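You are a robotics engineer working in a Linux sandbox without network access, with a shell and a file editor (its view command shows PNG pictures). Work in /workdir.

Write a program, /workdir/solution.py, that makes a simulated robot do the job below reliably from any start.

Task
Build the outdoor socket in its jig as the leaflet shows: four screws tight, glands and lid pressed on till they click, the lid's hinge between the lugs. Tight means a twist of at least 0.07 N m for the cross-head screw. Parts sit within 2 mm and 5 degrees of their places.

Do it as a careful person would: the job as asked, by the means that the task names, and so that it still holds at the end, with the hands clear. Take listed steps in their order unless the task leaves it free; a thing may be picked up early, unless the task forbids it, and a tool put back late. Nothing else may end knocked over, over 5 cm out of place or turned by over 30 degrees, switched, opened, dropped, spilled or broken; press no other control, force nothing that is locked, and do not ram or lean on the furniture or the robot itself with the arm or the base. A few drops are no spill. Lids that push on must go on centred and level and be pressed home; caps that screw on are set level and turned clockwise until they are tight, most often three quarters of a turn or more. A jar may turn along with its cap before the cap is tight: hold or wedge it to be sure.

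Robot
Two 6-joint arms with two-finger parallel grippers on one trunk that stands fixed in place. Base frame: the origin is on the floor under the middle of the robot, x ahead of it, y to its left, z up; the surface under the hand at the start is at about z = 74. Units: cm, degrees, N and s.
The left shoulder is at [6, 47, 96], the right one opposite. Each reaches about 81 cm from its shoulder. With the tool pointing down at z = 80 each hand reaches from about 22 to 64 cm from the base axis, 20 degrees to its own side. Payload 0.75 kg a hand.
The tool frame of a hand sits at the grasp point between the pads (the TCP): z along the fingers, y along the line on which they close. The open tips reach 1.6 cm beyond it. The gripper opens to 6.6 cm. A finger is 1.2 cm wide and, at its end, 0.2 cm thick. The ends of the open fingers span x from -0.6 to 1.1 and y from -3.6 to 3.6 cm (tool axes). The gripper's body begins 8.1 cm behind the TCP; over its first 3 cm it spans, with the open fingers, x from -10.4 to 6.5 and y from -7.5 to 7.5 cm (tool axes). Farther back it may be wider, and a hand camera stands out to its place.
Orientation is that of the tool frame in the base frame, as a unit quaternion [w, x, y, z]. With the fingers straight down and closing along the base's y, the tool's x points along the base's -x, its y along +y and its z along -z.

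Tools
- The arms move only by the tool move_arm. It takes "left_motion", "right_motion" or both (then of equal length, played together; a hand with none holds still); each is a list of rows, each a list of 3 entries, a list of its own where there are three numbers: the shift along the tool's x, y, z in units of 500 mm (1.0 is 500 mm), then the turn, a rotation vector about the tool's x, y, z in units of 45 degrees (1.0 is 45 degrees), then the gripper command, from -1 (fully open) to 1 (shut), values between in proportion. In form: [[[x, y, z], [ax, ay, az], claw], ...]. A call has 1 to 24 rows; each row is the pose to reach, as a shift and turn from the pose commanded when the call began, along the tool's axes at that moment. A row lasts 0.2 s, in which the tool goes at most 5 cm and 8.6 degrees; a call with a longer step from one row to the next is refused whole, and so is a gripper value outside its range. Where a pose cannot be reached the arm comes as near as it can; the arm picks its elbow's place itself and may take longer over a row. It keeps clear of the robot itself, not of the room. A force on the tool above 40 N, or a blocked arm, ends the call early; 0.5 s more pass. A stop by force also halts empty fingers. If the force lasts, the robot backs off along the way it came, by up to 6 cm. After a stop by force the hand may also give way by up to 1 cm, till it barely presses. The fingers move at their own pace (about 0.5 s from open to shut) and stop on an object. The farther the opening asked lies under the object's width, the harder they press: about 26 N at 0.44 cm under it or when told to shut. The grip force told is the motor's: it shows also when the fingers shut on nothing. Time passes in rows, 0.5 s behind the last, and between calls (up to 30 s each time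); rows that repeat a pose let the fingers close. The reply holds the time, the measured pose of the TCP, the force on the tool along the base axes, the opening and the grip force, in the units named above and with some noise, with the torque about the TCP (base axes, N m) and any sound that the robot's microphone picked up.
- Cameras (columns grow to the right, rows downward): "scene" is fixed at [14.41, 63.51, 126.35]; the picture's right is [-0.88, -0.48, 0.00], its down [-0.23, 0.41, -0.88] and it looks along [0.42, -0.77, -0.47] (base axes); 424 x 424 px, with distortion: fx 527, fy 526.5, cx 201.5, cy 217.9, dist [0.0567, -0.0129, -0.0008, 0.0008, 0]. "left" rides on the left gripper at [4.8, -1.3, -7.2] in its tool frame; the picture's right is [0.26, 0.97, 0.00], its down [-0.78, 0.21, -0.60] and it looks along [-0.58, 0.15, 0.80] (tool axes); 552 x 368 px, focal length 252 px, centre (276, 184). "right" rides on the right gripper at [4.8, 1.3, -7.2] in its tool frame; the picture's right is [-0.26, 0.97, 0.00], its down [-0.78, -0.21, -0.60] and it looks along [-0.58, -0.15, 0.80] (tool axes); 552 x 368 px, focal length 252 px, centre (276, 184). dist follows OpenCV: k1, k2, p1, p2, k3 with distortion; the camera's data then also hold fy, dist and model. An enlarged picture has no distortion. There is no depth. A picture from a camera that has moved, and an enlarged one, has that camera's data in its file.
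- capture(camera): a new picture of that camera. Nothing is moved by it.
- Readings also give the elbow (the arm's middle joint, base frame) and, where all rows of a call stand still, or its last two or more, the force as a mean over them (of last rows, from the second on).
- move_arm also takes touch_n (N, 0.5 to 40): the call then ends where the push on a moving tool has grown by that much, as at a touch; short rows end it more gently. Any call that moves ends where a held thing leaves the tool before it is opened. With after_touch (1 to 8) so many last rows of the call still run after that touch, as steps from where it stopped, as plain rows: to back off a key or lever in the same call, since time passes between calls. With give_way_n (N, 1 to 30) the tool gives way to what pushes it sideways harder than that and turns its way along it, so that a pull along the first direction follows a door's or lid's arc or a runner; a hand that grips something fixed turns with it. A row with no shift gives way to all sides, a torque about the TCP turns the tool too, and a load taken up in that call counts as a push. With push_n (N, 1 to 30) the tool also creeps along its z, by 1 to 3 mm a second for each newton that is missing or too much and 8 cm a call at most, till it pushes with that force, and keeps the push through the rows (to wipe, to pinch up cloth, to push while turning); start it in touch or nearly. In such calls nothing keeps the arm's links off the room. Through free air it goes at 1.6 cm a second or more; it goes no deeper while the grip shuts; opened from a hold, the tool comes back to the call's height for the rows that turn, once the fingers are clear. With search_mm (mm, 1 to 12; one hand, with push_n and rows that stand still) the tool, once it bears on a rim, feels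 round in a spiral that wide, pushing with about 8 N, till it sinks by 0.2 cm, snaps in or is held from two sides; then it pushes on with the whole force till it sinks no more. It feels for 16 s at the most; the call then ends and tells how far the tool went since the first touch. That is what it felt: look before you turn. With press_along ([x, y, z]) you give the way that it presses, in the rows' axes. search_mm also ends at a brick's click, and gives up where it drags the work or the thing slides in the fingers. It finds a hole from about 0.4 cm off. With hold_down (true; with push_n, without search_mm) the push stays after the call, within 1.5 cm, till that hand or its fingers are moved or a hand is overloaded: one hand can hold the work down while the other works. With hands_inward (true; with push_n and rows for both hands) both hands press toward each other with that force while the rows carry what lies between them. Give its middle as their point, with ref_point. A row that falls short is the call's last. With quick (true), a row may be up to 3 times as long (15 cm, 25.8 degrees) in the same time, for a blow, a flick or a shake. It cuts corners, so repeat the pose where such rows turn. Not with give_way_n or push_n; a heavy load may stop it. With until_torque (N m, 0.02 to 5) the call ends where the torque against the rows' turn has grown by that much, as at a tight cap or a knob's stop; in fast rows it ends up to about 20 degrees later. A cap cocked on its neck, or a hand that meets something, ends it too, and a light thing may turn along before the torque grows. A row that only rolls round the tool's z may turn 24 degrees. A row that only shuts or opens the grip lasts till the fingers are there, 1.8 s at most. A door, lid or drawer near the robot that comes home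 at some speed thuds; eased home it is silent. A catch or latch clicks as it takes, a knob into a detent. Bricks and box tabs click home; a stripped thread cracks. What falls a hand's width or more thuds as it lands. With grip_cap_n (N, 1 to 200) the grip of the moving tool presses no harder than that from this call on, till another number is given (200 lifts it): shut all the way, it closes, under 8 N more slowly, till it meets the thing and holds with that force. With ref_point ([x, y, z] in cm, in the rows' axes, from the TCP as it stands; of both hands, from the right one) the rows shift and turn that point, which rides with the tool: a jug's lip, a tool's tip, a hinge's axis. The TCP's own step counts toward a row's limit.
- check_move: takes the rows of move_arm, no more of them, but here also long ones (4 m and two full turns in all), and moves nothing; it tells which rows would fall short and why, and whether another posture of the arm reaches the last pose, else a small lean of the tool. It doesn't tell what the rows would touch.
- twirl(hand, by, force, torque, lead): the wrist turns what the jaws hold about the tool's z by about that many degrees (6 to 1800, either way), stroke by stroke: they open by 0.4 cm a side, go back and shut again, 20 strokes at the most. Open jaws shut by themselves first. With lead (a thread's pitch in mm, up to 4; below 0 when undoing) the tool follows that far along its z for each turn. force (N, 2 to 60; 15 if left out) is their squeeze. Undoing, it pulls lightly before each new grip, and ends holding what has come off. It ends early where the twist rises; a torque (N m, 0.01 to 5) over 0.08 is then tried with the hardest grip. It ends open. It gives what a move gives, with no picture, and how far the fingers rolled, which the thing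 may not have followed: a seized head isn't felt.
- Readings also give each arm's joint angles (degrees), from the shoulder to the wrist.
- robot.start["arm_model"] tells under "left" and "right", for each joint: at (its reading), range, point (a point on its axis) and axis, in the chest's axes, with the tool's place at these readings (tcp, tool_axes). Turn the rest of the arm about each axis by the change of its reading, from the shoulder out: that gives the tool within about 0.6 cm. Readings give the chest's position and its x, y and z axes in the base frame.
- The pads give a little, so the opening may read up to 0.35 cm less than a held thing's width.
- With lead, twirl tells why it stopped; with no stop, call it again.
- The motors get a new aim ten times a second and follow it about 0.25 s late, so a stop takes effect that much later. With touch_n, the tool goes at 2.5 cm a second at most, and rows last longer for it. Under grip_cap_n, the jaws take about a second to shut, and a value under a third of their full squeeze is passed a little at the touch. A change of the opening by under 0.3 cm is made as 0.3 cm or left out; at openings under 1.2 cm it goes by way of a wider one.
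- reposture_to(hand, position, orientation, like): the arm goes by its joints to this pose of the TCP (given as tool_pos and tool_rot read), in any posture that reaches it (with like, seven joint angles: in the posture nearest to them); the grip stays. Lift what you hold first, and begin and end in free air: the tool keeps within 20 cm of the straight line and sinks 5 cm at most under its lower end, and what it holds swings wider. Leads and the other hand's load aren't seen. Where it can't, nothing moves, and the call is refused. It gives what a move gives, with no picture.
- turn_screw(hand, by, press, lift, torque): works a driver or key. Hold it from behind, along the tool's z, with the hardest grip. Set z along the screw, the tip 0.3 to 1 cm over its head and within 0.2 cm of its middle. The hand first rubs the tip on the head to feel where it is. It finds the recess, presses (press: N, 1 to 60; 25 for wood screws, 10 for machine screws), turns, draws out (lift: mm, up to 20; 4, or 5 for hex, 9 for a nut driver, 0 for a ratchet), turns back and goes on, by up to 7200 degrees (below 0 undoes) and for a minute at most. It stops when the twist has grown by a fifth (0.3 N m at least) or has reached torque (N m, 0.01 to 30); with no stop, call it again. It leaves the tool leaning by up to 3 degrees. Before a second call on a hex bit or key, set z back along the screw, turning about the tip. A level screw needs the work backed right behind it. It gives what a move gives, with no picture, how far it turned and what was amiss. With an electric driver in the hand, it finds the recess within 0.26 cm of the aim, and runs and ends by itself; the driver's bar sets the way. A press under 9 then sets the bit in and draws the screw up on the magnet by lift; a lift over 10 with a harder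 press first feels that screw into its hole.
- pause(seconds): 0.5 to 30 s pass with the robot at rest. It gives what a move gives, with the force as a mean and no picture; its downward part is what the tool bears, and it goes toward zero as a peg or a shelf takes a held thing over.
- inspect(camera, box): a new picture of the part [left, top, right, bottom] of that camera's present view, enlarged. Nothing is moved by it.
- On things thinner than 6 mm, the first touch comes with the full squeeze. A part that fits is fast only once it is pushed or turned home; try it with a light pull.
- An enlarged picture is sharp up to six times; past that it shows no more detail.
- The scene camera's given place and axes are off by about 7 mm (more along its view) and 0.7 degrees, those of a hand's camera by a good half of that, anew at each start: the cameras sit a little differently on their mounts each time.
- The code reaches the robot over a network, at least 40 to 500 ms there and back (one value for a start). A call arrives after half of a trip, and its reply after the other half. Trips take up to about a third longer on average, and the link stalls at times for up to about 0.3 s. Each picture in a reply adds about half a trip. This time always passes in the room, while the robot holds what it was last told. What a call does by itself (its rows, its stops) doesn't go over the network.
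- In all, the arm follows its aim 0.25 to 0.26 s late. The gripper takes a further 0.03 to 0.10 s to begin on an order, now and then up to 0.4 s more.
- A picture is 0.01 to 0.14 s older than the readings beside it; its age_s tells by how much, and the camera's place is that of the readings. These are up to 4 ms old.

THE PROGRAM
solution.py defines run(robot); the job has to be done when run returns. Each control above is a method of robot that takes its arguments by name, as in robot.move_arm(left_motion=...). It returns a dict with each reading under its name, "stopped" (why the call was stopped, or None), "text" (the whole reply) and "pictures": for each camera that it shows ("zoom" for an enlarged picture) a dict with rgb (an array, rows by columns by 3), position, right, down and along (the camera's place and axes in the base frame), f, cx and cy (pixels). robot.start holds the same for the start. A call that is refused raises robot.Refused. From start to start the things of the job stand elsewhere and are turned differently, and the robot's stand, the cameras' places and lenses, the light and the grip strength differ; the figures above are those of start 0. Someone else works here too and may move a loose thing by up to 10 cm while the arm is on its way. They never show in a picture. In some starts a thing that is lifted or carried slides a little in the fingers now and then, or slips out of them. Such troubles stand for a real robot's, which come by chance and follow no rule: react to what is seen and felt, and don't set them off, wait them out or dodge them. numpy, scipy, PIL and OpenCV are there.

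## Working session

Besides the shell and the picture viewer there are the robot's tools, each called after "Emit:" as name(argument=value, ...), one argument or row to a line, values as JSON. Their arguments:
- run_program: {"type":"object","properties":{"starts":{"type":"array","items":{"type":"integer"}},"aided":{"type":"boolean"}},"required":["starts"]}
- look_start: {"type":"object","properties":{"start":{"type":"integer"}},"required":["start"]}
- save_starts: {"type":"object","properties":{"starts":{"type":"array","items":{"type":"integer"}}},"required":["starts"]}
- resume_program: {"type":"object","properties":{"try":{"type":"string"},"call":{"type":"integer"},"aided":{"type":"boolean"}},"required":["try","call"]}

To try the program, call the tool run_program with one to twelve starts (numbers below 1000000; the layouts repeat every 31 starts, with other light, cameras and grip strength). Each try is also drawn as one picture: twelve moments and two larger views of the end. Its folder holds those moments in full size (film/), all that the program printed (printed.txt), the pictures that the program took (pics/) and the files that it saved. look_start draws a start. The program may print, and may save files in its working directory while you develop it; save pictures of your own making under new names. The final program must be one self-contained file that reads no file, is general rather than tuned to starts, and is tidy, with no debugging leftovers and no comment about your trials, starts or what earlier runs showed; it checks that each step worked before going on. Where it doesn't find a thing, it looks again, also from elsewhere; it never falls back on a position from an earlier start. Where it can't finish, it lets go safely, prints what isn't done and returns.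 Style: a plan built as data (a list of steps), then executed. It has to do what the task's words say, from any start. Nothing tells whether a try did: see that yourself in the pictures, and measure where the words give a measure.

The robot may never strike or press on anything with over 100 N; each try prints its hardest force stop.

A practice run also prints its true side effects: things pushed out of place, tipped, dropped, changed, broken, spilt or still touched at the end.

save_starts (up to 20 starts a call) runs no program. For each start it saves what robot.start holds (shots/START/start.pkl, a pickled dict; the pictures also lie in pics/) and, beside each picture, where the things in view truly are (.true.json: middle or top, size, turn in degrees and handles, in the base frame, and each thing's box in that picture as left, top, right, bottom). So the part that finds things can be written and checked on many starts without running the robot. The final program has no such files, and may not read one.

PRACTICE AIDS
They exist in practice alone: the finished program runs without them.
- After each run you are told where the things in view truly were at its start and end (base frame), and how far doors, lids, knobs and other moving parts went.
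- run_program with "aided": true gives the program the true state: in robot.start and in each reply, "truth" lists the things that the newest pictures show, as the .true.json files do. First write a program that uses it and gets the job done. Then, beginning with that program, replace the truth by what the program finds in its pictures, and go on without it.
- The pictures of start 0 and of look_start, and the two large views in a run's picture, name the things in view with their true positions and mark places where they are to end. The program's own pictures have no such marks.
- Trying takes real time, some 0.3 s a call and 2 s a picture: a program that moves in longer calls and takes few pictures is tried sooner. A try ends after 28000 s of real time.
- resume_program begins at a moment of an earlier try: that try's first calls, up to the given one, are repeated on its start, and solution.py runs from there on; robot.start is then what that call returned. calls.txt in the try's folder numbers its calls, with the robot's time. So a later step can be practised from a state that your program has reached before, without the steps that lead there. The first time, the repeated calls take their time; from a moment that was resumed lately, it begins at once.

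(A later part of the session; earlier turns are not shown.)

```bash
cd /workdir; cat src/40_parts.py src/50_arm.py
```

```text
# ---------------------------------------------------------------- the things

HOLE = 2.29          # the screw holes lie this far off both axes
BOX_HEIGHT = 5.0
POCKET = 0.76        # height of the rim of the pocket in the box
FLANGE = 5.6         # height of the insert's flange over the plate
GLAND_HEIGHT = 1.92  # of the gland holes' middle in the box
BORE_DEPTH = 6.4     # how deep the driver's bit stands in the tool block
PLATE = 75.4         # height of the jig's plate
GLAND_PLACES = [(2.05, y, 0) for y in (-3.5, 3.72)]                  # on the stand
SCREW_PLACES = [(-2.19, y, 0.9) for y in (5.5, 1.9, -1.7, -5.3)]


def make_jig():
    inner, outer, leg, top = 3.075, 3.83, 1.905, 5.61
    solids = [Solid(bevelled(6.16, 6.16, TABLE - PLATE - 0.1, 0, 0.15), 'slate', 1)]
    section = [(inner, 0), (outer, 0), (outer, top), (inner + 0.24, top), (inner, top - 0.52)]
    for sx, sy in CORNERS:
        bolt = lathe([(0.465, 0), (0.38, 0.09), (0.14, 0.15)], 16, (sx * 5.14, sy * 5.14))
        wall = np.array([(a, b, z) for a, z in section for b in (leg, a)])
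        solids += [Solid(bolt, 'bright', 1), Solid(wall * (sx, sy, 1), 'steel'),
                   Solid(wall[:, [1, 0, 2]] * (sx, sy, 1), 'steel')]
    return Shape(solids)


def make_box():
    inner, outline = 2.705, rounded(3, 3, 0.55)
    solids, marks, mouth = [Solid(prism(outline, 0, 0.3), 'white', 1)], [], []
    wall = np.vstack([outline[outline[:, 0] >= np.abs(outline[:, 1]) - 1e-6], [(inner, inner), (inner, -inner)]])
    arc = ring(0.44, 16, (HOLE, HOLE))[12:7:-1]
    boss = np.vstack([[(inner, HOLE - 0.44)], arc, [(HOLE - 0.44, inner)]])
    for k in range(4):
        F = turned(Z * 90 * k)
        solids.append(Solid(apply(F, prism(wall, 0, BOX_HEIGHT)), 'white', 1))
        solids.append(Solid(apply(F, prism(np.vstack([boss, [(inner, inner)]]), 0, BOX_HEIGHT)), 'white', 0))
        marks.append(Mark(ring(0.2, 16, (HOLE, HOLE)), BOX_HEIGHT, 'hole', F))
        mouth.append(boss @ F[:2, :2].T)
    solids.append(Solid(prism(rounded(2.0, 1.11), 0, POCKET), 'white', 0))
    marks += [Mark(np.vstack(mouth), BOX_HEIGHT, 'hole')] + [Mark(rounded(*r), POCKET, 'plain') for r in ((2.0, 1.11), (1.74, 0.82))]
    for side in (-1, 1):
        F = pose(Z * GLAND_HEIGHT, rot(X * 90 * side))
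        marks += [Mark(ring(0.97, 24), 3, 'plain', F), Mark(ring(0.97, 24), -inner, 'plain', F)]
    return Shape(solids, marks)


def make_strip():
    marks = [Mark(ring(0.244, 16, (1.1 * i, 0.4 * j)), 1.43, 'brass') for i in (-1, 0, 1) for j in (-1, 1)]
    marks += [Mark(ring(0.22, 16, (1.1 * i, 0)), 0.81, 'brass', pose(Z * 0.6, rot(X * 90 * j)))
              for i in (-1, 0, 1) for j in (-1, 1)]
    return Shape([Solid(bevelled(1.7, 0.8, 0, 1.4, 0.12), 'white', 1)], marks)


def make_gasket():
    holes = [ring(2.6, 48)] + [ring(0.287, 16, (HOLE * sx, HOLE * sy)) for sx, sy in CORNERS]
    return Shape([Solid(prism(rounded(3, 3, 0.59), 0, 0.2), 'black', 1)],
                 [Mark(h, 0.2, 'black', depth=0.2, inside=False) for h in holes])


def make_insert():
    """Its origin lies on the underside of the flange."""
    solids = [Solid(prism(rounded(3, 3, 0.6), 0, 0.4), 'blue'), Solid(lathe([(2.31, 0.4), (2.31, 1.11)], 48), 'blue'),
              Solid(lathe([(2.0, -2.9), (2.0, 0)], 12), 'black', 0)]
    solids += [Solid(bevelled(0.4, 0.16, 0.3, 1.5, 0.1, (2.8, 1.2 * s)), 'blue', 1) for s in (-1, 1)]
    return Shape(solids, [Mark(ring(0.24, 16, (HOLE * sx, HOLE * sy)), 0.4, 'blue', inside=False) for sx, sy in CORNERS])


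def make_lid():
    return Shape([Solid(lathe([(2.65, 0), (2.65, 0.8), (2.605, 0.905), (2.5, 0.95)], 48), 'blue', 1),
                  Solid(bevelled(0.42, 0.91, 0.37, 1.15, 0.12, (2.72, 0)), 'blue', 1),
                  Solid(bevelled(0.6, 0.87, 0.3, 0.74, 0.05, (-2.58, 0)), 'blue', 1)])


def make_gland():
    """Its origin lies on its shoulder; the thread points down."""
    flange = np.vstack([ring(1.185, 6, phase=a) for a in (-9, 9)])
    return Shape([Solid(lathe([(1.15, 0.37), (1.15, 0.87), (0.99, 1.145), (0.745, 1.345), (0.41, 1.39)]), 'white', 1),
                  Solid(prism(flange, 0, 0.37), 'white', 1), Solid(lathe([(0.96, -0.88), (0.96, 0)], 24), 'white', 1)],
                 [Mark(ring(0.36, 20), 1.39, 'plain'), Mark(ring(0.295, 20), 1.33, 'plain', depth=2.2)])


def make_screw():
    """Its origin lies on top of its head, whose side is a mirror and gives no outline."""
    return Shape([Solid(lathe([(0.46, -0.37), (0.46, -0.12), (0.366, 0)], 24), 'plain', 0),
                  Solid(lathe([(0.2, -1.98), (0.253, -1.93), (0.253, -0.37)], 24), 'bright', 1)],
                 [Mark(ring(0.366), 0, 'bright'), Mark(ring(0.285), 0, 'bright', inside=False)])


def make_driver():
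    """Its origin is the tip of its bit."""
    solids = [Solid(bevelled(2.1, 2.06, 11.41, 22, 0.57), 'blue', 1),
              Solid(lathe([(0.7, 8.6), (1.49, 9.68), (1.49, 11.4)], 24), 'black', 1),
              Solid(bevelled(1.57, 0.394, 10.11, 11.0, 0.1, (-1.57, 0)), 'red', 1),
              Solid(lathe([(0.08, 0), (0.29, 0.72), (0.29, 2.1)], 24), 'black', 1),
              Solid(lathe([(0.34, 2.1), (0.34, 8.6)], 24), 'black', 1)]
    return Shape(solids, [Mark(rounded(1.5, 3.09), 2.1, 'black', pose(Z * 15.9, rot(X * 90 * s))) for s in (-1, 1)])


def make_block():
    """The tool block with the hand driver in it, about the hole for the electric one."""
    handle = lathe([(1.0, 2.9), (1.48, 8.7), (1.5, 11.3), (1.1, 12.6)], 24, (0, -8.15))
    return Shape([Solid(prism(rounded(3.5, 9.5, 0, (0, -4.2)), -7, 0), 'wood', 0), Solid(handle, 'yellow', 1)],
                 [Mark(ring(0.55, 24), 0, 'hole')])


@functools.lru_cache(maxsize=8)
def make_fingers(opening):
    """The fingers in the tool's frame.  Only their straight front part gives an outline."""
    solids = []
    for s in (-1, 1):
        def section(back):
            return [(x, s * (opening / 2 + y), 1.6 - back) for x in (-0.11 - 0.36 * back, 0.86 + 0.205 * back)
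                    for y in (0.1 * back, 0.23 + 0.432 * back)]
        root = [(x, s * (opening / 2 + y), z) for x, z in ((-2.7, -4.3), (2.9, -3.7), (2.9, -4.8), (2.1, -6.8), (-2.1, -6.8))
                for y in (0.6, 2.7)]
        solids += [Solid(section(0) + section(3.6), 'black', 1), Solid(section(3.5) + root, 'black', 0)]
    return Shape(solids)


JIG, BOX, STRIP, GASKET, INSERT, LID = make_jig(), make_box(), make_strip(), make_gasket(), make_insert(), make_lid()
GLAND, SCREW, DRIVER, BLOCK = make_gland(), make_screw(), make_driver(), make_block()
BORE = Shape([Solid(prism(ring(0.55), -0.1, 0), 'wood', 0)], BLOCK.marks)
STAND = Shape([Solid(prism(rounded(4.5, 8.5), -1.3, 0), 'brown', 1)])
REST = Shape([Solid(prism(rounded(4, 2), -1.3, -1.0), 'wood', 0)] +
             [Solid(prism(rounded(0.4, 1.9, 0, (x, 0)), -1.0, 0), 'wood', 0) for x in (-2.7, 2.7)])

# ---------------------------------------------------------------- the arms

class Trouble(Exception):
    """A step did not go as it should."""


class Slipped(Trouble):
    """What the hand held has left it."""


OPEN = 6.6
TIP = np.array([0.375, 0, 1.6])          # between the fingers' ends, in the tool's frame
TOOL_AXES = np.array([[0.0, 0, 1], [0, 1, 0], [-1, 0, 0]])
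# Joints: heading, upper arm's pitch, elbow's bend, forearm's roll, wrist's pitch, wrist's roll.
JOINT_LOW = np.array([-170, -175, 12, -175, -100, -175.0])
JOINT_HIGH = np.array([170, -9.5, 140, 175, 121, 175.0])
EASY = np.array([0, -60, 60, 0, 60, 0.0])
FRICTION = np.array([0.35, 0.72, 0.5, 0.15, 0.2, 0.25])      # half of each joint's dead band
SAG = np.array([0, 0.65, -0.25, 0, 0.35, 0])                 # where each rests, from its aim
STIFFNESS = np.array([125.0, 440, 390, 100, 200, 60])        # N cm per degree


def about(axis, angle):
    c, s = math.cos(math.radians(angle)), math.sin(math.radians(angle))
    return np.array([[[1, 0, 0], [0, c, -s], [0, s, c]], [[c, 0, s], [0, 1, 0], [-s, 0, c]],
                     [[c, -s, 0], [s, c, 0], [0, 0, 1]]][axis])


class Arm:
    """One arm, steered by its joints so that their friction and softness can be made up for.

    The hand truly lies a little off the pose that the motors read: `shift` and `tilt` hold the
    difference, as last seen through its camera.
    """

    def __init__(self, robot, side):
        self.robot, self.side = robot, side
        self.sign = 1 if side == 'right' else -1
        model = robot.start['arm_model'][side]
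        points = np.array(model['point'])
        self.shoulder = points[1] + robot.start['chest position']
        self.upper, self.fore = norm(points[3] - points[1]), norm(points[5] - points[3])
        self.hand = norm(model['tcp'] - points[5])
        self.shift, self.tilt = self.trusted = np.zeros(3), np.eye(3)
        self.held = self.grip = self.grasped = self.lifted = None
        self.heard = ''
        self.read(robot.start)
        self.lens = Picture(robot.start['pictures'][side])
        self.camera = inv(self.reading) @ self.lens.T
        self.aim, self.claw = self.q.copy(), -1.0
        self.sag, self.way = SAG.copy(), np.zeros(6)
        self.forget()

    # ---- kinematics

    def read(self, reply):
        w, x, y, z = reply[self.side + '_tool_rot']
        self.reading = pose(reply[self.side + '_tool_pos'], Rotation.from_quat([x, y, z, w]).as_matrix())
        wrist = np.array(reply[self.side + '_joint angles'][4:]) * (self.sign, 1, self.sign)
        self.q = min(self.postures(self.reading), key=lambda q: np.abs(wrap(q[3:] - wrist)).sum())
        self.width = reply[self.side + '_grip_width']
        self.force = np.array(reply.get(self.side + '_mean force', reply[self.side + '_wrist_force']))

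    def true(self, reading):
        return pose(reading[:3, 3] + self.shift, self.tilt @ reading[:3, :3])

    @property
    def T(self):
        return self.true(self.reading)

    def links(self, q):
        """The tool's pose as it would be read, and a point on each joint's axis with the axis."""
        base = about(2, q[0])
        elbow = self.shoulder + base @ about(1, q[1])[:, 0] * self.upper
        fore = base @ about(1, q[1] + q[2])
        wrist = elbow + fore[:, 0] * self.fore
        rolled = fore @ about(0, q[3])
        hand = rolled @ about(1, q[4]) @ about(0, q[5])
        points = np.array([self.shoulder, self.shoulder, elbow, wrist, wrist, wrist])
        axes = np.array([Z, base[:, 1], base[:, 1], fore[:, 0], rolled[:, 1], hand[:, 0]])
        return pose(wrist + hand[:, 0] * self.hand, hand @ TOOL_AXES), points, axes

    def tool(self, q):
        return self.true(self.links(q)[0])

    def postures(self, reading):
        """The two sets of joint angles that give a reading, whether the joints allow them or not."""
        x, y, z = reading[:3, 3] - reading[:3, 2] * self.hand - self.shoulder
        c = (x * x + y * y + z * z - self.upper ** 2 - self.fore ** 2) / (2 * self.upper * self.fore)
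        bend = math.acos(min(max(c, -1), 1))
        pitch = -math.atan2(z, math.hypot(x, y)) - math.atan2(
            self.fore * math.sin(bend), self.upper + self.fore * math.cos(bend))
        arm = [math.degrees(a) for a in (math.atan2(y, x), pitch, bend)]
        W = (about(2, arm[0]) @ about(1, arm[1] + arm[2])).T @ reading[:3, :3] @ TOOL_AXES.T
        a, b, c = np.degrees([math.atan2(W[1, 0], -W[2, 0]), math.acos(min(max(W[0, 0], -1), 1)),
                              math.atan2(W[0, 1], W[0, 2])])
        return np.array([arm + [a, b, c], arm + [wrap(a + 180), -b, wrap(c + 180)]])

    def solve(self, T, near=EASY, spare=0.0):
        """Joint angles for a tool pose, the wrist as near to `near` as may be; None if there are none."""
        both = self.postures(pose(T[:3, 3] - self.shift, self.tilt.T @ T[:3, :3]))
        spare = spare * np.array([1, 1, 2, 2, 1, 2])
        both = both[np.all((both > JOINT_LOW + spare) & (both < JOINT_HIGH - spare), 1)]
        return min(both, key=lambda q: np.abs(q - near)[3:] @ (1, 1, 0.3), default=None)

    def line(self, T, step=1.0, q=None):
        """Joint angles along the straight way to a pose."""
        path = [self.q if q is None else q]
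        start = self.tool(path[0])
        d = untwist(inv(start) @ T)
        count = int(np.ceil(max(norm(d[:3]) / step, norm(d[3:]) / (3 * step), 1e-3)))
        for k in range(1, count + 1):
            path.append(self.solve(start @ twist(d * k / count), path[-1]))
            if path[-1] is None or np.abs(path[-1] - path[-2]).max() > 40:
                raise Trouble('the %s arm cannot go straight to where it should' % self.side)
        return path[1:]

    def give(self, q, force, point):
        """How far the joints yield to a force that the tool exerts at a point of its frame."""
        T, points, axes = self.links(q)
        return np.sum(axes * np.cross(apply(T, point) - points, force), 1) / STIFFNESS

    @staticmethod
    def apart(a, b):
        return np.abs(a - b) @ (1, 1, 0.6, 0.3, 0.3, 0.2)

    def doubt(self):
        """By how many cm and degrees the hand's pose may be off, from how it has moved since it was corrected."""
        moved = self.apart(self.q, self.sighted)
        return min(0.05 + 0.015 * moved, 1.0), min(0.3 + 0.03 * moved, 3.0)

    def forget(self):
        """Goes back to the last correction that was beyond doubt."""
        self.shift, self.tilt = self.trusted
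        self.sighted = self.q + 100

    def off(self, T, point=TIP):
        """From where a point of the tool would be at pose T to where it is."""
        return apply(self.T, point) - apply(T, point)

    # ---- moves

    def rows(self, aims):
        start = inv(self.links(self.aim)[0])
        steps = [untwist(start @ self.links(q)[0]) for q in aims]
        for last, d in zip(steps, steps[1:]):
            d[3:] = min(d[3:], d[3:] - 360 * unit(d[3:]), key=lambda turn: norm(turn - last[3:]))
        return {self.side + '_motion': [[(d[:3] / 50).tolist(), (d[3:] / 45).tolist(), float(self.claw)]
                                        for d in steps]}

    def allowed(self, aims):
        """Whether the robot lets the arm through these joint angles."""
        return 'short' not in self.robot.check_move(**self.rows(aims))['text']

    def send(self, aims, rest=1, **options):
        """Has the motors run through these joint angles.  Tells why they stopped early, if so."""
        path = [self.aim]
        for q in aims:
            for pieces in itertools.count(1):
                piece = [path[-1] + (q - path[-1]) * k / pieces for k in range(pieces + 1)]
                tools = [self.links(p)[0] for p in piece]
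                steps = np.array([untwist(inv(a) @ b) for a, b in zip(tools, tools[1:])])
                if norm(steps[:, :3], axis=1).max() < 4.5 and norm(steps[:, 3:], axis=1).max() < 8:
                    break
            path += piece[1:]
        path = path[1:] + path[-1:] * rest
        for part in np.array_split(path, (len(path) + 23) // 24):
            reply = self.robot.move_arm(**self.rows(part), **options)
            self.read(reply)
            self.aim = part[-1].copy()
            self.heard += reply['text']
            if reply['stopped']:
                self.aim = self.q.copy()
            if self.held and self.width < max(self.grasped - 0.6, self.grasped / 2):
                lost, self.held = self.held, None
                lost.T = self.T @ self.grip
                lost.lose()
                raise Slipped('the %s slipped out of the fingers' % lost.name)
            if reply['stopped']:
                return reply['stopped']
            if 'out of reach' in reply['text']:
                self.reset()
                raise Trouble('the %s arm fell short of a pose' % self.side)
        return None

    def reset(self):
        """Makes the pose that is commanded the one that is read."""
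        x, y, z, w = Rotation.from_matrix(self.reading[:3, :3]).as_quat()
        self.aim = self.q.copy()
        with contextlib.suppress(self.robot.Refused):
            self.read(self.robot.reposture_to(hand=self.side, position=self.reading[:3, 3].tolist(),
                                              orientation=[w, x, y, z]))

    def follow(self, path, learn=0.6, rest=1, **options):
        """Runs the joints along a path, each aimed ahead by its friction and its sag."""
        start, last, aims = self.q, self.q, []
        way = np.where(np.abs(path[-1] - start) > 0.05, np.sign(path[-1] - start), 0)
        for k, q in enumerate(path):
            moving = np.abs(q - last) > 0.25
            way = np.where(moving, np.sign(q - last), way)
            last = np.where(moving, q, last)
            aims += [p + way * FRICTION - self.sag for p in ([start, q] if k == 0 else [q])]
        stopped = self.send(aims, rest, **options)
        if not stopped:
            moved = np.abs(np.array(path) - start).max(0) > 0.3
            self.sag += learn * np.clip(self.q - path[-1], -1.5, 1.5) * moved
        self.way = way
        return stopped

    def go(self, T, step=1.0, **options):
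        return self.follow(self.line(T, step), **options)

    def settle(self, T, way=-Z, point=TIP, within=0.08, depth=0.2, tries=6):
        """Comes to rest at T with every joint last turned as it will turn when going on along `way`.

        Tells whether a point of the tool got to `within` of its place across that way, and to `depth` along it.
        """
        q = self.line(T)[-1]
        back = self.line(pose(-way * 0.7) @ T, q=q)[-1] - q
        back = np.where(back < 0, -1, 1) * np.maximum(np.abs(back), 0.4)
        for attempt in range(tries):
            lead = self.line(self.tool(q + back))
            stopped = self.follow(lead + [q + back * k for k in (1, 0.65, 0.35, 0.15, 0)], learn=max(0.8 / (1 + attempt / 2), 0.3), rest=2)
            if stopped:
                raise Trouble('the %s arm was stopped: %s' % (self.side, stopped))
            if self.near(T, way, point, within, depth):
                return True
        return False

    def near(self, T, way, point, within, depth):
        off = self.off(T, point)
        return norm(np.cross(off, way)) < within and abs(off @ way) < depth

    def feel(self, T, way, beyond, point=TIP, force=3.0, step=0.2):
        """Goes on along `way` to T and `beyond`, in steps, till it meets that force.  Gives how far short of T it is."""
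        short, free = -self.off(T, point) @ way, self.force
        for left in np.arange(short - step, -beyond - step, -step):
            q = self.line(pose(-way * left) @ T)[-1]
            self.way = np.where(np.abs(q - self.q) > 0.5, np.sign(q - self.q), self.way)
            stopped = self.send([q + self.way * FRICTION - self.sag], rest=2)
            short = -self.off(T, point) @ way
            print('   feel left %.2f short %.2f' % (left, short), self.off(T, point).round(2), (self.force - free).round(1))  # DEV
            if stopped or (free - self.force) @ way > force or short - left > 0.6 + force / 12:
                break
        return short

    def wriggle(self, T, way, point, strokes, depth, tries=1):
        """Bears on toward T, beyond what the tool touches, to one side after another.  Tells whether it got to `depth` of T.

        With several `tries` for a stroke, each is aimed farther by what friction has held the tool back.
        """
        lag = np.zeros(3)
        for stroke in strokes:
            for _ in range(tries):
                aim = pose(stroke + lag) @ T
                if self.solve(aim) is not None:
                    self.go(aim, learn=0, rest=2)
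                off = self.off(T, point)
                print('   wriggle', np.round(stroke, 2), lag.round(2), off.round(2), self.force.round(1))  # DEV
                if -off @ way < depth:
                    return True
                miss = np.cross(way, np.cross(stroke - off, way))
                if tries > 1 and norm(miss) > 0.08:
                    lag = np.clip(lag + np.clip(miss, -0.25, 0.25), -0.8, 0.8)
                else:
                    break
            lag = lag / 2
        return False

    def push(self, forces, point=TIP, T=None, rest=3):
        """Exerts these forces in turn at a point of the tool, which stays at T or where it is."""
        q = self.q if T is None else self.line(T)[-1]
        loads = [self.give(q, force, point) for force in forces]
        return self.send([q - self.sag + d + np.clip(2 * d, -0.7 * FRICTION, 0.7 * FRICTION) for d in loads], rest)

    def jaws(self, opening, squeeze=200):
        """Sets the opening; 0 shuts the fingers with at most that force."""
        self.claw = float(np.clip(1 - 2 * opening / OPEN, -1, 1))
        for _ in range(4):
            before = self.width
            self.send([self.aim], rest=4, grip_cap_n=squeeze)
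            if abs(self.width - opening) < 0.15 or abs(self.width - before) < 0.05:
                break
```

```bash
cd /workdir; cat src/60_cell.py src/70_eyes.py
```

```text
# ---------------------------------------------------------------- the bench

class Thing:
    """Something on the bench.  `height` is that of its origin where it is first found.

    It looks the same again after a turn by `period`; 0 stands for any turn.
    """

    def __init__(self, name, shape, height, colour=None, period=360):
        self.name, self.shape, self.height = name, shape, height
        self.colour, self.period = colour, period
        self.radius = norm(shape.points - shape.centre, axis=1).max()
        self.T = self.last_seen = None
        self.fixed, self.pad, self.focus = False, 0.0, shape.points
        self.hold([])
        spots = np.vstack([np.linspace(s.a, s.b, 9).reshape(-1, 3) for s in shape.solids])
        self.spots = spots[np.unique((spots / min(1.5, self.radius / 2)).round(), axis=0, return_index=True)[1]]

    @property
    def middle(self):
        return apply(self.T, self.shape.centre)

    def hold(self, pairs):
        """Notes the things that come with this one, each with its place; it is known by their looks too."""
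        self.holds = pairs
        self.look = Shape(self.shape.solids + [s.moved(place) for t, place in pairs for s in t.shape.solids],
                          self.shape.marks + [m.moved(place) for t, place in pairs for m in t.shape.marks])

    def put(self, T):
        """Notes where the thing lies, and with it all that comes with it."""
        self.T = T
        for thing, place in self.holds:
            thing.T = None if T is None else T @ place

    def lose(self):
        self.last_seen = np.r_[self.T[:2, 3], self.height]
        self.put(None)


class Grip:
    """A way to hold a part: the fingers' ends meet it at height z, `ahead` and `aside` of its axis.

    The fingers come with `opening`.  At the seat they let go with `loose`, from `drop` above it.
    """

    def __init__(self, width, opening, z, heading, lean, flipped, ahead, aside, cost):
        R = pointing(heading, lean) @ rot(Z * 180 * flipped)
        self.T = pose(rot(Z * heading) @ (ahead, aside, z) - R @ TIP, R)
        self.width, self.opening, self.lean, self.flipped = width, opening, lean, flipped
        self.loose, self.drop = opening, 0.0
        self.least, self.rough = max(width - 0.5, width / 2), False
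        self.cost = cost + lean / 60 + 0.12 * ahead


def grips(width, opening, z, headings, leans, aheads=(0,), asides=(0,), plain=0.0, cost=0.0):
    """All of these grips.  `plain` is the further cost of a hand whose camera is on the robot's side."""
    return [Grip(width, opening, z, heading, lean, flipped, ahead, aside, cost + (not flipped) * plain)
            for heading in headings for lean in leans for flipped in (True, False) for ahead in aheads
            for aside in asides if ahead <= lean / 9]


def past(solids, ways):
    """The grips whose fingers keep off these solids of the part while they shut."""
    shape = Shape(solids)
    return [g for g in ways if all(shape.distance(apply(g.T, hand_cloud(opening, 1)[:, :3])).min() > 0.3
                                   for opening in (g.width, (g.width + g.opening) / 2, g.opening))]


def pinches(solids, least, z, headings, leans):
    """Grips on whatever stands out most, in which the part may turn till it is `least` wide.  They only serve to move it."""
    points, found = np.vstack([np.linspace(s.a, s.b, 9).reshape(-1, 3) for s in solids]), []
    for heading, lean, flipped in itertools.product(headings, leans, (True, False)):
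        x, y, depth = apply(inv(Grip(0, 0, z, heading, lean, flipped, 0, 0, 0).T), points).T
        back = TIP[2] - depth
        y = y[(back > -0.2) & (x > -0.35 - 0.36 * back) & (x < 1.1 + 0.205 * back)] * (-1 if flipped else 1)
        if np.ptp(y) < OPEN - 0.55:
            found.append(Grip(np.ptp(y), min(np.ptp(y) + 1.2, OPEN), z, heading, lean, flipped, 0, (y.min() + y.max()) / 2, 2))
            found[-1].least, found[-1].rough = least - 0.5, True
    return found


class Part(Thing):
    """A part of the socket.  `seat` is its place in the jig; it comes there along its axis from `lift` away."""

    def __init__(self, name, shape, height, colour, period, seat, lift, ways, squeeze=200, gap=0.15):
        super().__init__(name, shape, height, colour, period)
        self.seat, self.lift, self.grips, self.squeeze, self.gap = seat, lift, ways, squeeze, gap
        self.round, self.pinches = shape in (GLAND, SCREW), []

    def alike(self, T):
        """The poses that are as good as T."""
        return [T @ turned(Z * a) for a in np.arange(0, 360, 7.5 if self.round else self.period)]

    def ease(self, play, drops=(0.0,), gap=0.12, back=0.0):
        """Has the fingers open by no more than `play` at the seat, and stop where they are still `gap` off the box.

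        They should also be free to go `back` toward the robot.
        """
        for grip in self.grips:
            grip.loose = grip.width + play
            cloud = apply(grip.T, np.vstack([hand_cloud(w, 1)[:, :3] for w in (grip.width, grip.loose)]))
            cloud = np.vstack([cloud, cloud - back * unit(grip.T[:3, 2] * (1, 1, 0))])
            grip.drop = next((d for d in drops if BOX.distance(apply(self.seat, cloud + Z * d)).min() > gap), drops[-1])


@functools.lru_cache(maxsize=32)
def hand_cloud(opening, sign):
    """Balls (x, y, z, radius) that cover the gripper, in the tool's frame."""
    balls = []
    for back in np.r_[0:4.6:0.3, 5, 5.8, 7]:
        xs = np.linspace(max(-0.11 - 0.36 * back, -2.8), 0.86 + 0.205 * back + 0.8 * (back > 4.6), 3)
        ys = np.linspace(min(0.1 * back, 0.6), min(0.23 + 0.432 * back, 2.7), 2 + (back > 1.5))
        balls += [(x, s * (opening / 2 + y), 1.6 - back, 0) for x in xs for s in (-1, 1) for y in ys]
    balls += [(x, y, z, 0.8) for x in (-1.6, 2.4) for y in np.linspace(-7, 7, 11) for z in (-7.4, -8.8)]
    balls += [(x, y, z, 1.0) for x, z in ((-6, -8.9), (-7.9, -8.9), (-9.7, -8.9), (-10.6, -10.6), (-10, -12.8), (-7, -12.8))
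              for y in (-2, 0, 2)]
    balls += [(-1, 0, z, 4.2) for z in (-11.5, -14.5, -17.5, -20)] + [(5, 1.3 * sign, -7.7, 2.0)]
    return np.array(balls)


class Bench:
    """The two arms among the things, and how they get about without touching any."""

    def __init__(self, robot):
        self.robot = robot
        self.left, self.right = self.arms = Arm(robot, 'left'), Arm(robot, 'right')
        leans, sides = (0, 8, 15, 22, 29, 36, 44, 52), (0, 90, 180, 270)
        around = range(0, 360, 10)
        self.jig = Thing('jig', JIG, PLATE, 'dark', 90)
        self.stand = Thing('stand', STAND, TABLE + 1.3, 'brown')
        self.driver = Thing('electric driver', DRIVER, TABLE + 0.6, 'blue')
        self.driver.pad, self.driver.focus = 0.6, DRIVER.points[DRIVER.points[:, 2] < 12]
        self.block = Thing('tool block', BLOCK, TABLE + 7)
        self.bore = Thing('hole in the tool block', BORE, TABLE + 7, period=0)
        self.rest = Thing('gasket rest', REST, TABLE + 1.3)
        self.rest.pad = 0.15
        self.box = Part('box', BOX, TABLE, 'white', 180, np.eye(4), 7.2,
                        grips(6.0, OPEN, 3.9, sides, leans, (0, 0.8), plain=0.6))
        self.strip = Part('terminal strip', STRIP, TABLE, 'white', 180, pose(Z * 0.3), 6.5,
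                          grips(1.5, 2.8, 1.17, (0, 180), leans + (12, 18), (0, 0.7, 1.0, 1.2, 1.3), plain=0.3) +
                          grips(1.5, 2.8, 1.28, (0, 180), (25, 27), (1.3,), cost=0.5) +
                          grips(3.4, 4.6, 0.6, (90, 270), leans), gap=0.0)
        nut = [g for z, cost in ((0.6, 0), (0.72, 0.6), (0.84, 1.6))
               for g in grips(2.28, 3.0, z, (0,), (30, 37, 44, 51, 58, 64), (0.13,), cost=cost)]
        self.glands = [Part(side + ' gland', GLAND, TABLE + 1.3, 'white', 60, pose((0, 3 * s, GLAND_HEIGHT), rot(X * -90 * s)),
                            2.2, nut, gap=0.05) for side, s in (('right', -1), ('left', 1))]
        self.gasket = Part('gasket', GASKET, TABLE + 1.3, 'dark', 90, pose(Z * BOX_HEIGHT), 2.5,
                           grips(0.42, 1.5, -0.15, sides, leans, asides=(-2.8, 2.8), plain=0.3), 10)
        self.insert = Part('insert', INSERT, TABLE + 2.9, 'blue', 360, pose(Z * (BOX_HEIGHT + 0.2)), 4.8,
                           past(INSERT.solids[3:], grips(4.62, 5.8, 0.75, around, leans, plain=0.3)))
        self.lid = Part('lid', LID, TABLE, 'blue', 360, pose(Z * FLANGE), 3.0,
                        past(LID.solids[1:], grips(5.3, OPEN, 0.35, around, leans, plain=0.3)), gap=0.0)
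        self.strip.pinches = pinches(STRIP.solids, 1.6, 0.85, [h for h in around if 0 < abs(wrap(h, 180)) < 50], leans[2:])
        self.insert.pinches = pinches(INSERT.solids[1:2] + INSERT.solids[3:], 4.62, 0.85, [h for h in around if abs(wrap(h, 180)) > 40], leans[2:])
        self.lid.pinches = pinches(LID.solids, 5.3, 0.4, [h for h in around if abs(wrap(h, 180)) > 30], leans[2:])
        self.strip.ease(0, np.arange(0, 4, 0.05), 0.02, 0.15)
        self.gasket.ease(1.0, np.arange(0.2, 1, 0.05))
        for gland in self.glands:
            gland.ease(0.35)
        head = [g for z, cost in ((-0.4, 0), (-0.3, 0.8)) for g in grips(0.9, 1.6, z, (0,), leans[1:-1], cost=cost) if not g.flipped]
        self.screws = [Part('screw %d' % (k + 1), SCREW, TABLE + 2.2, None, 0, pose((HOLE * sx, HOLE * sy, FLANGE + 0.8)),
                            2.6, head, 12, gap=0.02) for k, (sx, sy) in enumerate([(1, 1), (1, -1), (-1, 1), (-1, -1)])]
        for screw in self.screws:
            screw.ease(0.4, (0.4,))
        self.stand.hold([(t, pose(p)) for t, p in zip(self.glands + self.screws, GLAND_PLACES + SCREW_PLACES)])
        self.driver.hold([(self.block, pose(Z * BORE_DEPTH))])
        self.bore.holds = [(self.block, np.eye(4))]
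        self.gasket.hold([(self.rest, np.eye(4))])
        self.things = [self.jig, self.stand, self.driver, self.box, self.insert, self.lid, self.gasket, self.strip,
                       *self.glands, *self.screws, self.block, self.rest]

    def other(self, arm):
        return self.left if arm is self.right else self.right

    def placed(self, *but):
        """The things that are known to lie somewhere."""
        return [t for t in self.things if t.T is not None and t not in but and all(t is not arm.held for arm in self.arms)]

    @staticmethod
    def balls(arm, q, opening, carried=True):
        T = arm.tool(q)
        elbow, wrist = arm.links(q)[1][2:4] + arm.shift
        cloud = hand_cloud(round(opening, 1), arm.sign)
        parts = [np.c_[apply(T, cloud[:, :3]), cloud[:, 3]], np.c_[np.linspace(wrist, elbow, 7)[1:], np.full(6, 4.5)]]
        if carried and arm.held:
            parts.append(np.c_[apply(T @ arm.grip, arm.held.spots), np.full(len(arm.held.spots), 0.3)])
        return np.vstack(parts)

    @staticmethod
    def room(balls, obstacles, tips=True):
        """The least gap between the balls and the table, the back of the bench, the trunk or an obstacle."""
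        P, r = balls[:, :3], balls[:, 3]
        low = P[:, 2] - TABLE - r + (not tips) * (r == 0) * 5
        back, trunk = BACK + 0.3 * (P[:, 2] - TABLE) - P[:, 0] - r, (P[:, ::2] - TRUNK).max(1) - r
        gap = min(low.min(), back.min(), trunk.min(), 5.0)
        for thing in obstacles:
            near = norm(P - thing.middle, axis=1) < thing.radius + thing.pad + r + max(gap, 0)
            if near.any():
                gap = min(gap, (thing.shape.distance(apply(inv(thing.T), P[near])) - r[near]).min() - thing.pad)
        return gap

    def crowding(self, arm, path, margin, limit):
        """By how much the arm comes nearer to anything than `margin` (less at both ends); counted up to `limit`."""
        obstacles = self.placed()
        other = self.other(arm)
        theirs = cKDTree(self.balls(other, other.q, other.width)[:, :3])

        def gap(q):
            balls = self.balls(arm, q, arm.width)
            return min(self.room(balls, obstacles), (theirs.query(balls[::4, :3])[0] - balls[::4, 3]).min() - 6)

        ends = [(q, gap(q)) for q in (path[0], path[-1])]
        worst = 0.0
        for q in path[1:-1:3] + path[2:-1:3] + path[3:-1:3]:
            worst = max(worst, min([margin] + [g - 0.25 + 0.08 * np.abs(q - end).max() for end, g in ends]) - gap(q))
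            if worst > limit:
                break
        return worst

    @staticmethod
    def leg(start, end):
        """Joint angles from one posture to another.  The forearm does not roll while the wrist is nearly straight."""
        count = int(np.abs((end - start) * (1, 1, 0.7, 0.4, 0.4, 0.3)).max() / 1.6) + 1
        path = np.linspace(start, end, count + 1)[1:]
        share = np.cumsum(np.clip(np.abs(path[:, 4]) - 12, 0.01, 12))
        path[:, 3::2] = start[3::2] + np.outer(share / share[-1], (end - start)[3::2])
        return list(path)

    def paths(self, arm, goal, margin):
        """Paths of joint angles to a posture: those with room to spare, and after them the least narrow ones."""
        narrow, limit = [], 0.5
        for route in self.routes(arm, goal):
            if any(q is None for q in route):
                continue
            path = [arm.q]
            for q in route:
                path += self.leg(path[-1], q)
            lack = self.crowding(arm, path, margin, limit)
            if lack == 0:
                yield path
            elif lack < limit:
                narrow, limit = [path] + narrow, lack
        yield from narrow

    def exits(self, arm, q):
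        """Postures a short straight way off this one, first those that have most room on the way."""
        T, obstacles, found = arm.tool(q), self.placed(), []
        for way in [-T[:3, 2], *unit(np.array([w for w in itertools.product((0, -1, 1), (0, -1, 1), (1, 0)) if any(w)]))]:
            stops = [arm.solve(pose(way * d) @ T, q) for d in (0.6, 1.2, 2.5, 4)]
            if all(p is not None and np.abs(p - q).max() < 45 for p in stops):
                gaps = [min(self.room(self.balls(arm, p, arm.width), obstacles), 2.5) for p in stops]
                found.append((np.dot(gaps, (4, 2, 1, 1)) + 0.3 * way[2], stops[-1]))
        return [p for _, p in sorted(found, key=lambda f: -f[0])] or [q]

    def routes(self, arm, goal):
        """Ways to a posture, the plainest first: each is a list of postures to pass."""
        def raised(q, reach):
            T = arm.tool(q)
            inward = unit((arm.shoulder - T[:3, 3]) * (1, 1, 0))
            return arm.solve(pose((Z * draw.uniform(0, 1) + inward * draw.uniform(0, 0.7)) * reach) @ T, q)

        yield [goal]
        ends, draw = [self.exits(arm, q) for q in (arm.q, goal)], np.random.default_rng(0)
        yield [ends[0][0], ends[1][0], goal]
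        for k in range(400):
            first, last = (exits[min(draw.geometric(0.5), len(exits)) - 1] for exits in ends)
            middle = [raised(q, min(4 + k / 3, 22)) for q in (first, last)]
            if k > 50 and k % 2:
                via = (first + last) / 2 + draw.normal(size=6) * (15, 15, 15, 35, 25, 35) - (0, 18, 0, 0, 0, 0)
< truncated lines 271-275 >
...e through free air."""
        goal = arm.solve(T) if np.ndim(T) == 2 else T
        if goal is None:
            raise Trouble('the %s arm does not reach where it should' % arm.side)
        other = self.other(arm)
        if norm(other.T[:3, 3] - arm.tool(goal)[:3, 3]) < 32 and not other.held:
            self.park(other)
        for path in itertools.islice(self.paths(arm, goal, margin), 9):
            if arm.allowed(path[:0:-len(path) // 20 - 1][::-1]):
                stopped = arm.follow(path[1:2] + path[2:-3:2] + path[max(len(path) - 3, 2):], rest=2)
                if stopped:
                    raise Trouble('the %s arm was stopped on its way: %s' % (arm.side, stopped))
                return
        raise Trouble('there is no free way for the %s arm' % arm.side)

    def park(self, arm):
        T = pose((28, -30 * arm.sign, 106), pointing(20 * arm.sign, 5))
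        if norm(arm.off(T)) > 4:
            self.travel(arm, T)

# ---------------------------------------------------------------- looking

# Where a hand goes to look over the bench: side, TCP, heading and lean.
LOOKOUTS = [('right', (33, -12, 105), 0, 0), ('right', (36, -27, 106), 0, 0), ('left', (33, 12, 105), 0, 0),
            ('left', (38, 25, 104), 0, 0), ('right', (42, -8, 103), 10, 8), ('left', (46, 12, 103), -10, 8),
            ('right', (26, -14, 106), 0, -10), ('left', (25, 20, 106), 0, -10), ('left', (34, 4, 102), -30, 10),
            ('right', (34, -4, 102), 35, 10), ('right', (32, -24, 105), -25, 5), ('left', (34, 26, 104), 25, 5)]
STARES = [(23, True), (35, True), (10, True), (0, False), (15, False), (30, False)]    # the hand's lean, and its being flipped
SURE = 0.62      # share of its outline that a thing must show


def colour_masks(rgb, table):
    """Which pixels are blue, white, dark or brown beside the table's wood."""
    c = np.log(rgb + 8)
    c -= np.median(c[table], 0)
    cool, light, green = c[..., 2] - c[..., 0], c[..., 1], c[..., 2] - c[..., 1]
    blue = (cool > 1.0) & (green > 0.55)
    return {'blue': blue, 'white': (cool > 0.22) & (light > -0.55) & ~blue,
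            'dark': (cool > 0) & (light < -0.55) & ~blue,
            'brown': (light < -0.5) & (c[..., 0] - light > 0.03) & (cool < 0.45)}


class Eyes(Bench):
    """Finds the things in the pictures of the hands' cameras."""

    def calibrate(self, arm):
        """Finds how the camera sits on the hand from the fingers' outline, against the brightest that was behind it."""
        data = dict(self.robot.start['pictures'][arm.side])
        for k, (_, position, heading, lean) in enumerate(look for look in LOOKOUTS if look[0] == arm.side):
            self.travel(arm, pose(position, pointing(heading, lean)))
            data['rgb'] = np.maximum(data['rgb'], self.snap(arm).rgb)
            fit = refine(Picture(data), make_fingers(OPEN), inv(arm.camera), prior=spread(0.6, 1.0, 0.6, 0.6),
                         widths=(14, 10, 7, 4, 2, 1, 0.8), spacing=2)
            print('  calib', arm.side, fit.score, untwist(inv(arm.camera) @ inv(fit.T)))  # DEV
            if fit.score > 0.95 - 0.04 * k and norm(rotvec(fit.T @ arm.camera)) < 2:
                arm.camera = inv(fit.T)
                return
        raise Trouble('the %s fingers do not show clearly' % arm.side)

    def snap(self, arm, points=None, margin=0.5):
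        """A new picture, enlarged on these points."""
        box = np.r_[0, 0, arm.lens.size]
        if points is not None:
            C = apply(inv(arm.T @ arm.camera), points)
            u = np.clip(arm.lens.pixels(C), 0, arm.lens.size)
            half = (u.max(0) - u.min(0)) / 2 + margin * arm.lens.f / max(C[:, 2].mean(), 3)
            half = np.clip((half / arm.lens.size).max(), 1 / 12, 0.5) * arm.lens.size
            middle = np.clip((u.max(0) + u.min(0)) / 2, half, arm.lens.size - half)
            box = np.r_[middle - half, middle + half]
        return Picture(self.robot.inspect(camera=arm.side, box=[int(round(v)) for v in box])['pictures']['zoom'])

    def around(self, arm, thing, T):
        """The shapes that may hide a thing at T or lie behind it, in the camera's frame."""
        view = inv(arm.T @ arm.camera)
        shapes = [(make_fingers(round(arm.width, 2)), inv(arm.camera))]
        sight = apply(view @ T, thing.shape.centre)
        things = [(t, t.T) for t in self.placed(*(t for t, _ in thing.holds))]
        for t, place in things + [(a.held, a.T @ a.grip) for a in self.arms if a.held]:
            centre = apply(view @ place, t.shape.centre)
            spans = np.degrees(t.radius / norm(centre) + thing.radius / norm(sight))
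            if t is not thing and angle_between(centre, sight) < 1.2 * spans:
                shapes.append((t.shape, view @ place))
        return shapes

    def match(self, arm, pic, thing, guesses, reach, prior):
        """The pose within `reach` of one of the guesses that suits the picture best, in the camera's frame."""
        view = inv(arm.T @ arm.camera)
        scale = pic.f / max(apply(view @ guesses[0], thing.shape.centre)[2], 3)
        grain = float(np.clip(0.03 * thing.radius * scale, 1, 6))
        fine = max(0.028 * scale, 1.2)
        others = self.around(arm, thing, guesses[0])
        starts = [(view @ T, view @ T) for T in guesses]
        width = max(0.6 * reach * scale, 2)
        if width > 2.5 * grain or len(guesses) > 3:
            starts = sweep(pic, thing.look, [T for T, _ in starts], reach * scale, others, grain, keep=3)
            width = 2.2 * grain
        widths = np.geomspace(width, max(0.6 * grain, 1), 3)
        fits = [(refine(pic, thing.look, T, others, prior, mean, widths), mean) for T, mean in starts]
        if not fits:
            return Fit(view @ guesses[0])
        best, mean = max(fits, key=lambda f: f[0].score * f[0].count / (f[0].count + 15))
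        best = refine(pic, thing.look, best.T, others, prior, mean, (max(0.35 * grain, fine), fine), spacing=3)
        if len(guesses) > 1 and best.score > 0.4:
            quarters = [best.T @ turned(Z * a) for a in range(0, thing.period, 90)]
            best = max([refine(pic, thing.look, T, others, prior, T, (2 * fine, fine), 3) for T in quarters],
                       key=lambda f: f.evidence, default=best)
        whole = pic.pixels(apply(best.T, thing.spots))
        hidden = cast(others, pic.rays(whole))[0] < apply(best.T, thing.shape.centre)[2] - thing.radius
        best.shown = np.mean(pic.holds(whole) & ~hidden)
        return best

    @staticmethod
    def anchor(arm, thing, fit, height=None):
        """Corrects the hand's pose by a thing that lies level at a known height, and a loose thing's pose by it."""
        seen = arm.T @ arm.camera @ fit.T
        arm.sighted = arm.q
        if thing.fixed:
            error = thing.T[:3, :3] @ seen[:3, :3].T
            arm.tilt = (error if thing.period else swing(seen[:3, 2], thing.T[:3, 2])) @ arm.tilt
            arm.shift = arm.shift + thing.T[:3, 3] - (arm.T @ arm.camera @ fit.T)[:3, 3]
            if fit.score > 0.75:
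                arm.trusted = arm.shift, arm.tilt
        else:
            arm.tilt = swing(seen[:3, 2], Z) @ arm.tilt
            arm.shift = arm.shift + Z * ((thing.T[2, 3] if height is None else height) - (arm.T @ arm.camera @ fit.T)[2, 3])
            thing.put(levelled(arm.T @ arm.camera @ fit.T))

    def locate(self, arm, thing, slack=0.0, turn=0.0, sure=SURE):
        """Looks at a thing that should lie within `slack` cm and `turn` degrees of where it is thought to."""
        cm, degrees = arm.doubt()
        reach = 2 * cm + slack + np.radians(degrees) * norm(thing.middle - arm.T[:3, 3])
        pic = self.snap(arm, apply(thing.T, thing.look.points), reach + 0.2)
        yaws = np.arange(-(turn // 8), turn // 8 + 1) * 8 if thing.period else [0]
        prior = spread(reach / 2, reach / 2 if thing.period else 0.02, degrees, degrees + turn / 2)
        fit = self.match(arm, pic, thing, [thing.T @ turned(Z * a) for a in yaws], reach, prior)
        found = fit.score > (sure if thing.period else 0.4) and fit.count > (40 if thing.period else 20)
        if found and not thing.period:
            eye = arm.T @ arm.camera
            sight = eye[:3, :3] @ fit.T[:3, 3]
            thing.put(pose(eye[:3, 3] + sight * (thing.T - eye)[2, 3] / sight[2], thing.T))
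        elif found:
            self.anchor(arm, thing, fit)
        return found

    def regard(self, arm, slack=0.1, turn=1.0):
        """Looks how the part lies in the fingers."""
        thing, T = arm.held, arm.T @ arm.grip
        pic = self.snap(arm, apply(T, thing.focus), 0.7)
        fit = self.match(arm, pic, thing, [T], 2 * slack, spread(slack, slack, turn, turn))
        if fit.score < SURE + 0.05:
            moved = self.match(arm, pic, thing, [T], 0.8, spread(0.4, 0.4, 8, 8))
            if moved.evidence > fit.evidence + 0.08 * fit.count:
                fit = moved
        found = fit.score > SURE and fit.count > 40
        if found:
            arm.grip = arm.camera @ fit.T
        return found

    def spots(self, arm, pic, thing):
        """Places on the bench where the picture has a patch of the thing's colour and size."""
        view, cell = inv(arm.T @ arm.camera), 0.5
        grid = np.stack(np.meshgrid(np.arange(20, BACK, cell), np.arange(-44, 44, cell), indexing='ij'), -1)

        def pixels(z):
            return pic.pixels(apply(view, np.dstack([grid, np.full(grid.shape[:2], z)])))

        rays = pic.rays(np.mgrid[2:pic.size[1]:4, 2:pic.size[0]:4].reshape(2, -1).T[:, ::-1])
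        hidden = cast([(make_fingers(round(arm.width, 2)), inv(arm.camera))] +
                      [(t.shape, view @ t.T) for t in self.placed(thing) if t.colour], rays)[2] >= 0
        hidden = cv2.dilate(hidden.reshape((pic.size[1] + 1) // 4, -1).astype(np.uint8), np.ones((3, 3)))
        hidden = cv2.resize(hidden, tuple(pic.size), interpolation=cv2.INTER_NEAREST) > 0
        u = pixels(TABLE)
        u = u[pic.holds(u)].astype(int)
        u = u[~hidden[u[:, 1], u[:, 0]]]
        if len(u) < 50:
            return []
        mask = colour_masks(pic.smooth, (u[:, 1], u[:, 0]))[thing.colour] & ~hidden
        body = thing.shape.solids[0].points
        u = pixels(thing.height + body[:, 2].mean()).astype(np.float32)
        top = cv2.remap(mask.astype(np.float32), u[..., 0], u[..., 1], cv2.INTER_LINEAR)
        size = np.sqrt(np.prod(np.ptp(body[:, :2], axis=0))) / cell
        top = cv2.morphologyEx(top, cv2.MORPH_CLOSE, np.ones((int(min(size, 10)) | 1,) * 2), borderValue=0)
        patch = cv2.GaussianBlur(top, (0, 0), 0.35 * size) - 0.8 * cv2.GaussianBlur(top, (0, 0), 0.9 * size)
        found = []
        while len(found) < 5 and patch.max() > 0.09:
            place = grid[np.unravel_index(patch.argmax(), patch.shape)]
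            patch[norm(grid - place, axis=2) < max(size * cell, 3)] = 0
            found.append(flat(*place, thing.height))
        return found

    @staticmethod
    def spun(thing, T, step):
        """The pose T turned about its own axis in all the ways that look different."""
        return [T @ turned(Z * a) for a in np.arange(0, thing.period or 1, step)]

    def likely(self, arm, pic, thing):
        """Poses at which a wide picture may show the thing, the best first."""
        fits = [self.match(arm, pic, thing, self.spun(thing, T, 12), 1 + 0.4 * thing.radius, spread(3, 1.5, 3, 10))
                for T in self.spots(arm, pic, thing)]
        fits = sorted((f for f in fits if f.shown > 0.6 and f.score > 0.4), key=lambda f: -f.score)
        return [arm.T @ arm.camera @ f.T for f in fits[:2]]

    def discover(self, arm, pic, thing):
        """Looks for a thing in a wide picture, and makes sure of it in an enlarged one."""
        for T in self.likely(arm, pic, thing):
            close = self.snap(arm, apply(T, thing.shape.points), 1.2)
            fit = self.match(arm, close, thing, self.spun(thing, T, 10), 1.0, spread(3, 3, 1 + arm.doubt()[1], 10))
            seen = arm.T @ arm.camera @ fit.T
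            upright = angle_between(seen[:3, 2], Z) < 10 and abs(seen[2, 3] - thing.height) < 3.5
            if fit.score > SURE and fit.shown > 0.6 and upright:
                fit.T = fit.T @ turned(Z * (wrap(yaw_of(seen), thing.period) - yaw_of(seen)))
                self.anchor(arm, thing, fit, thing.height)
                return True
        return False

    def viewpoints(self, point, distance):
        """Arms with postures from which their cameras look down on a point from different sides, the steepest first."""
        found, best = [], []
        for arm, (lean, flipped), heading in itertools.product(self.arms, STARES, range(-60, 91, 30)):
            R = pointing(heading * arm.sign, lean) @ rot(Z * 180 * flipped)
            sight = R @ arm.camera[:3, :3] @ unit(np.array([0, -0.25, 1]))
            q = arm.solve(pose(point - distance * sight - R @ arm.camera[:3, 3], R), spare=5)
            if q is not None and not arm.held and self.room(self.balls(arm, q, OPEN), self.placed()) > 2.5:
                found.append((angle_between(sight, -Z) + 0.1 * arm.apart(q, arm.q), sight, arm, q))
        for view in sorted(found, key=lambda f: f[0]):
            if all(angle_between(view[1], other[1]) > 20 for other in best):
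                best.append(view)
        return [view[2:] for view in best[:2]]

    def search(self, things):
        """Looks over the bench from one place after another, first where they were last, till all of these things are found."""
        lost = [t for t in things if t.T is None]
        views = [view for t in lost if t.last_seen is not None for view in self.viewpoints(t.last_seen, 26)]
        views += [(getattr(self, side), pose(position, pointing(heading, lean))) for side, position, heading, lean in LOOKOUTS]
        for arm, place in views:
            if all(t.T is not None for t in things):
                return
            if not arm.held and arm.claw > -1:
                arm.jaws(OPEN)
            self.travel(arm, place)
            pic = self.snap(arm)
            if self.jig.fixed and self.in_view(arm, self.jig):
                self.locate(arm, self.jig, sure=0.55)
            for thing in things:
                if thing.T is None and self.discover(arm, pic, thing) and thing is self.jig:
                    self.square_up(arm)
        lost = [t.name for t in things if t.T is None]
        if lost:
            raise Trouble('could not find the ' + ', the '.join(lost))

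    def square_up(self, arm):
        """Takes the jig, which is bolted square to the bench, as the measure of all directions."""
        turn = rot(Z * -wrap(yaw_of(self.jig.T), 90))
        arm.tilt = turn @ arm.tilt
        self.jig.T = pose(arm.T[:3, 3] + turn @ (self.jig.T - arm.T)[:3, 3])
        self.jig.fixed = True

    @staticmethod
    def in_view(arm, thing):
        C = apply(inv(arm.T @ arm.camera), thing.middle)
        return C[2] > 5 and arm.lens.holds(arm.lens.pixels(C), 0)
```

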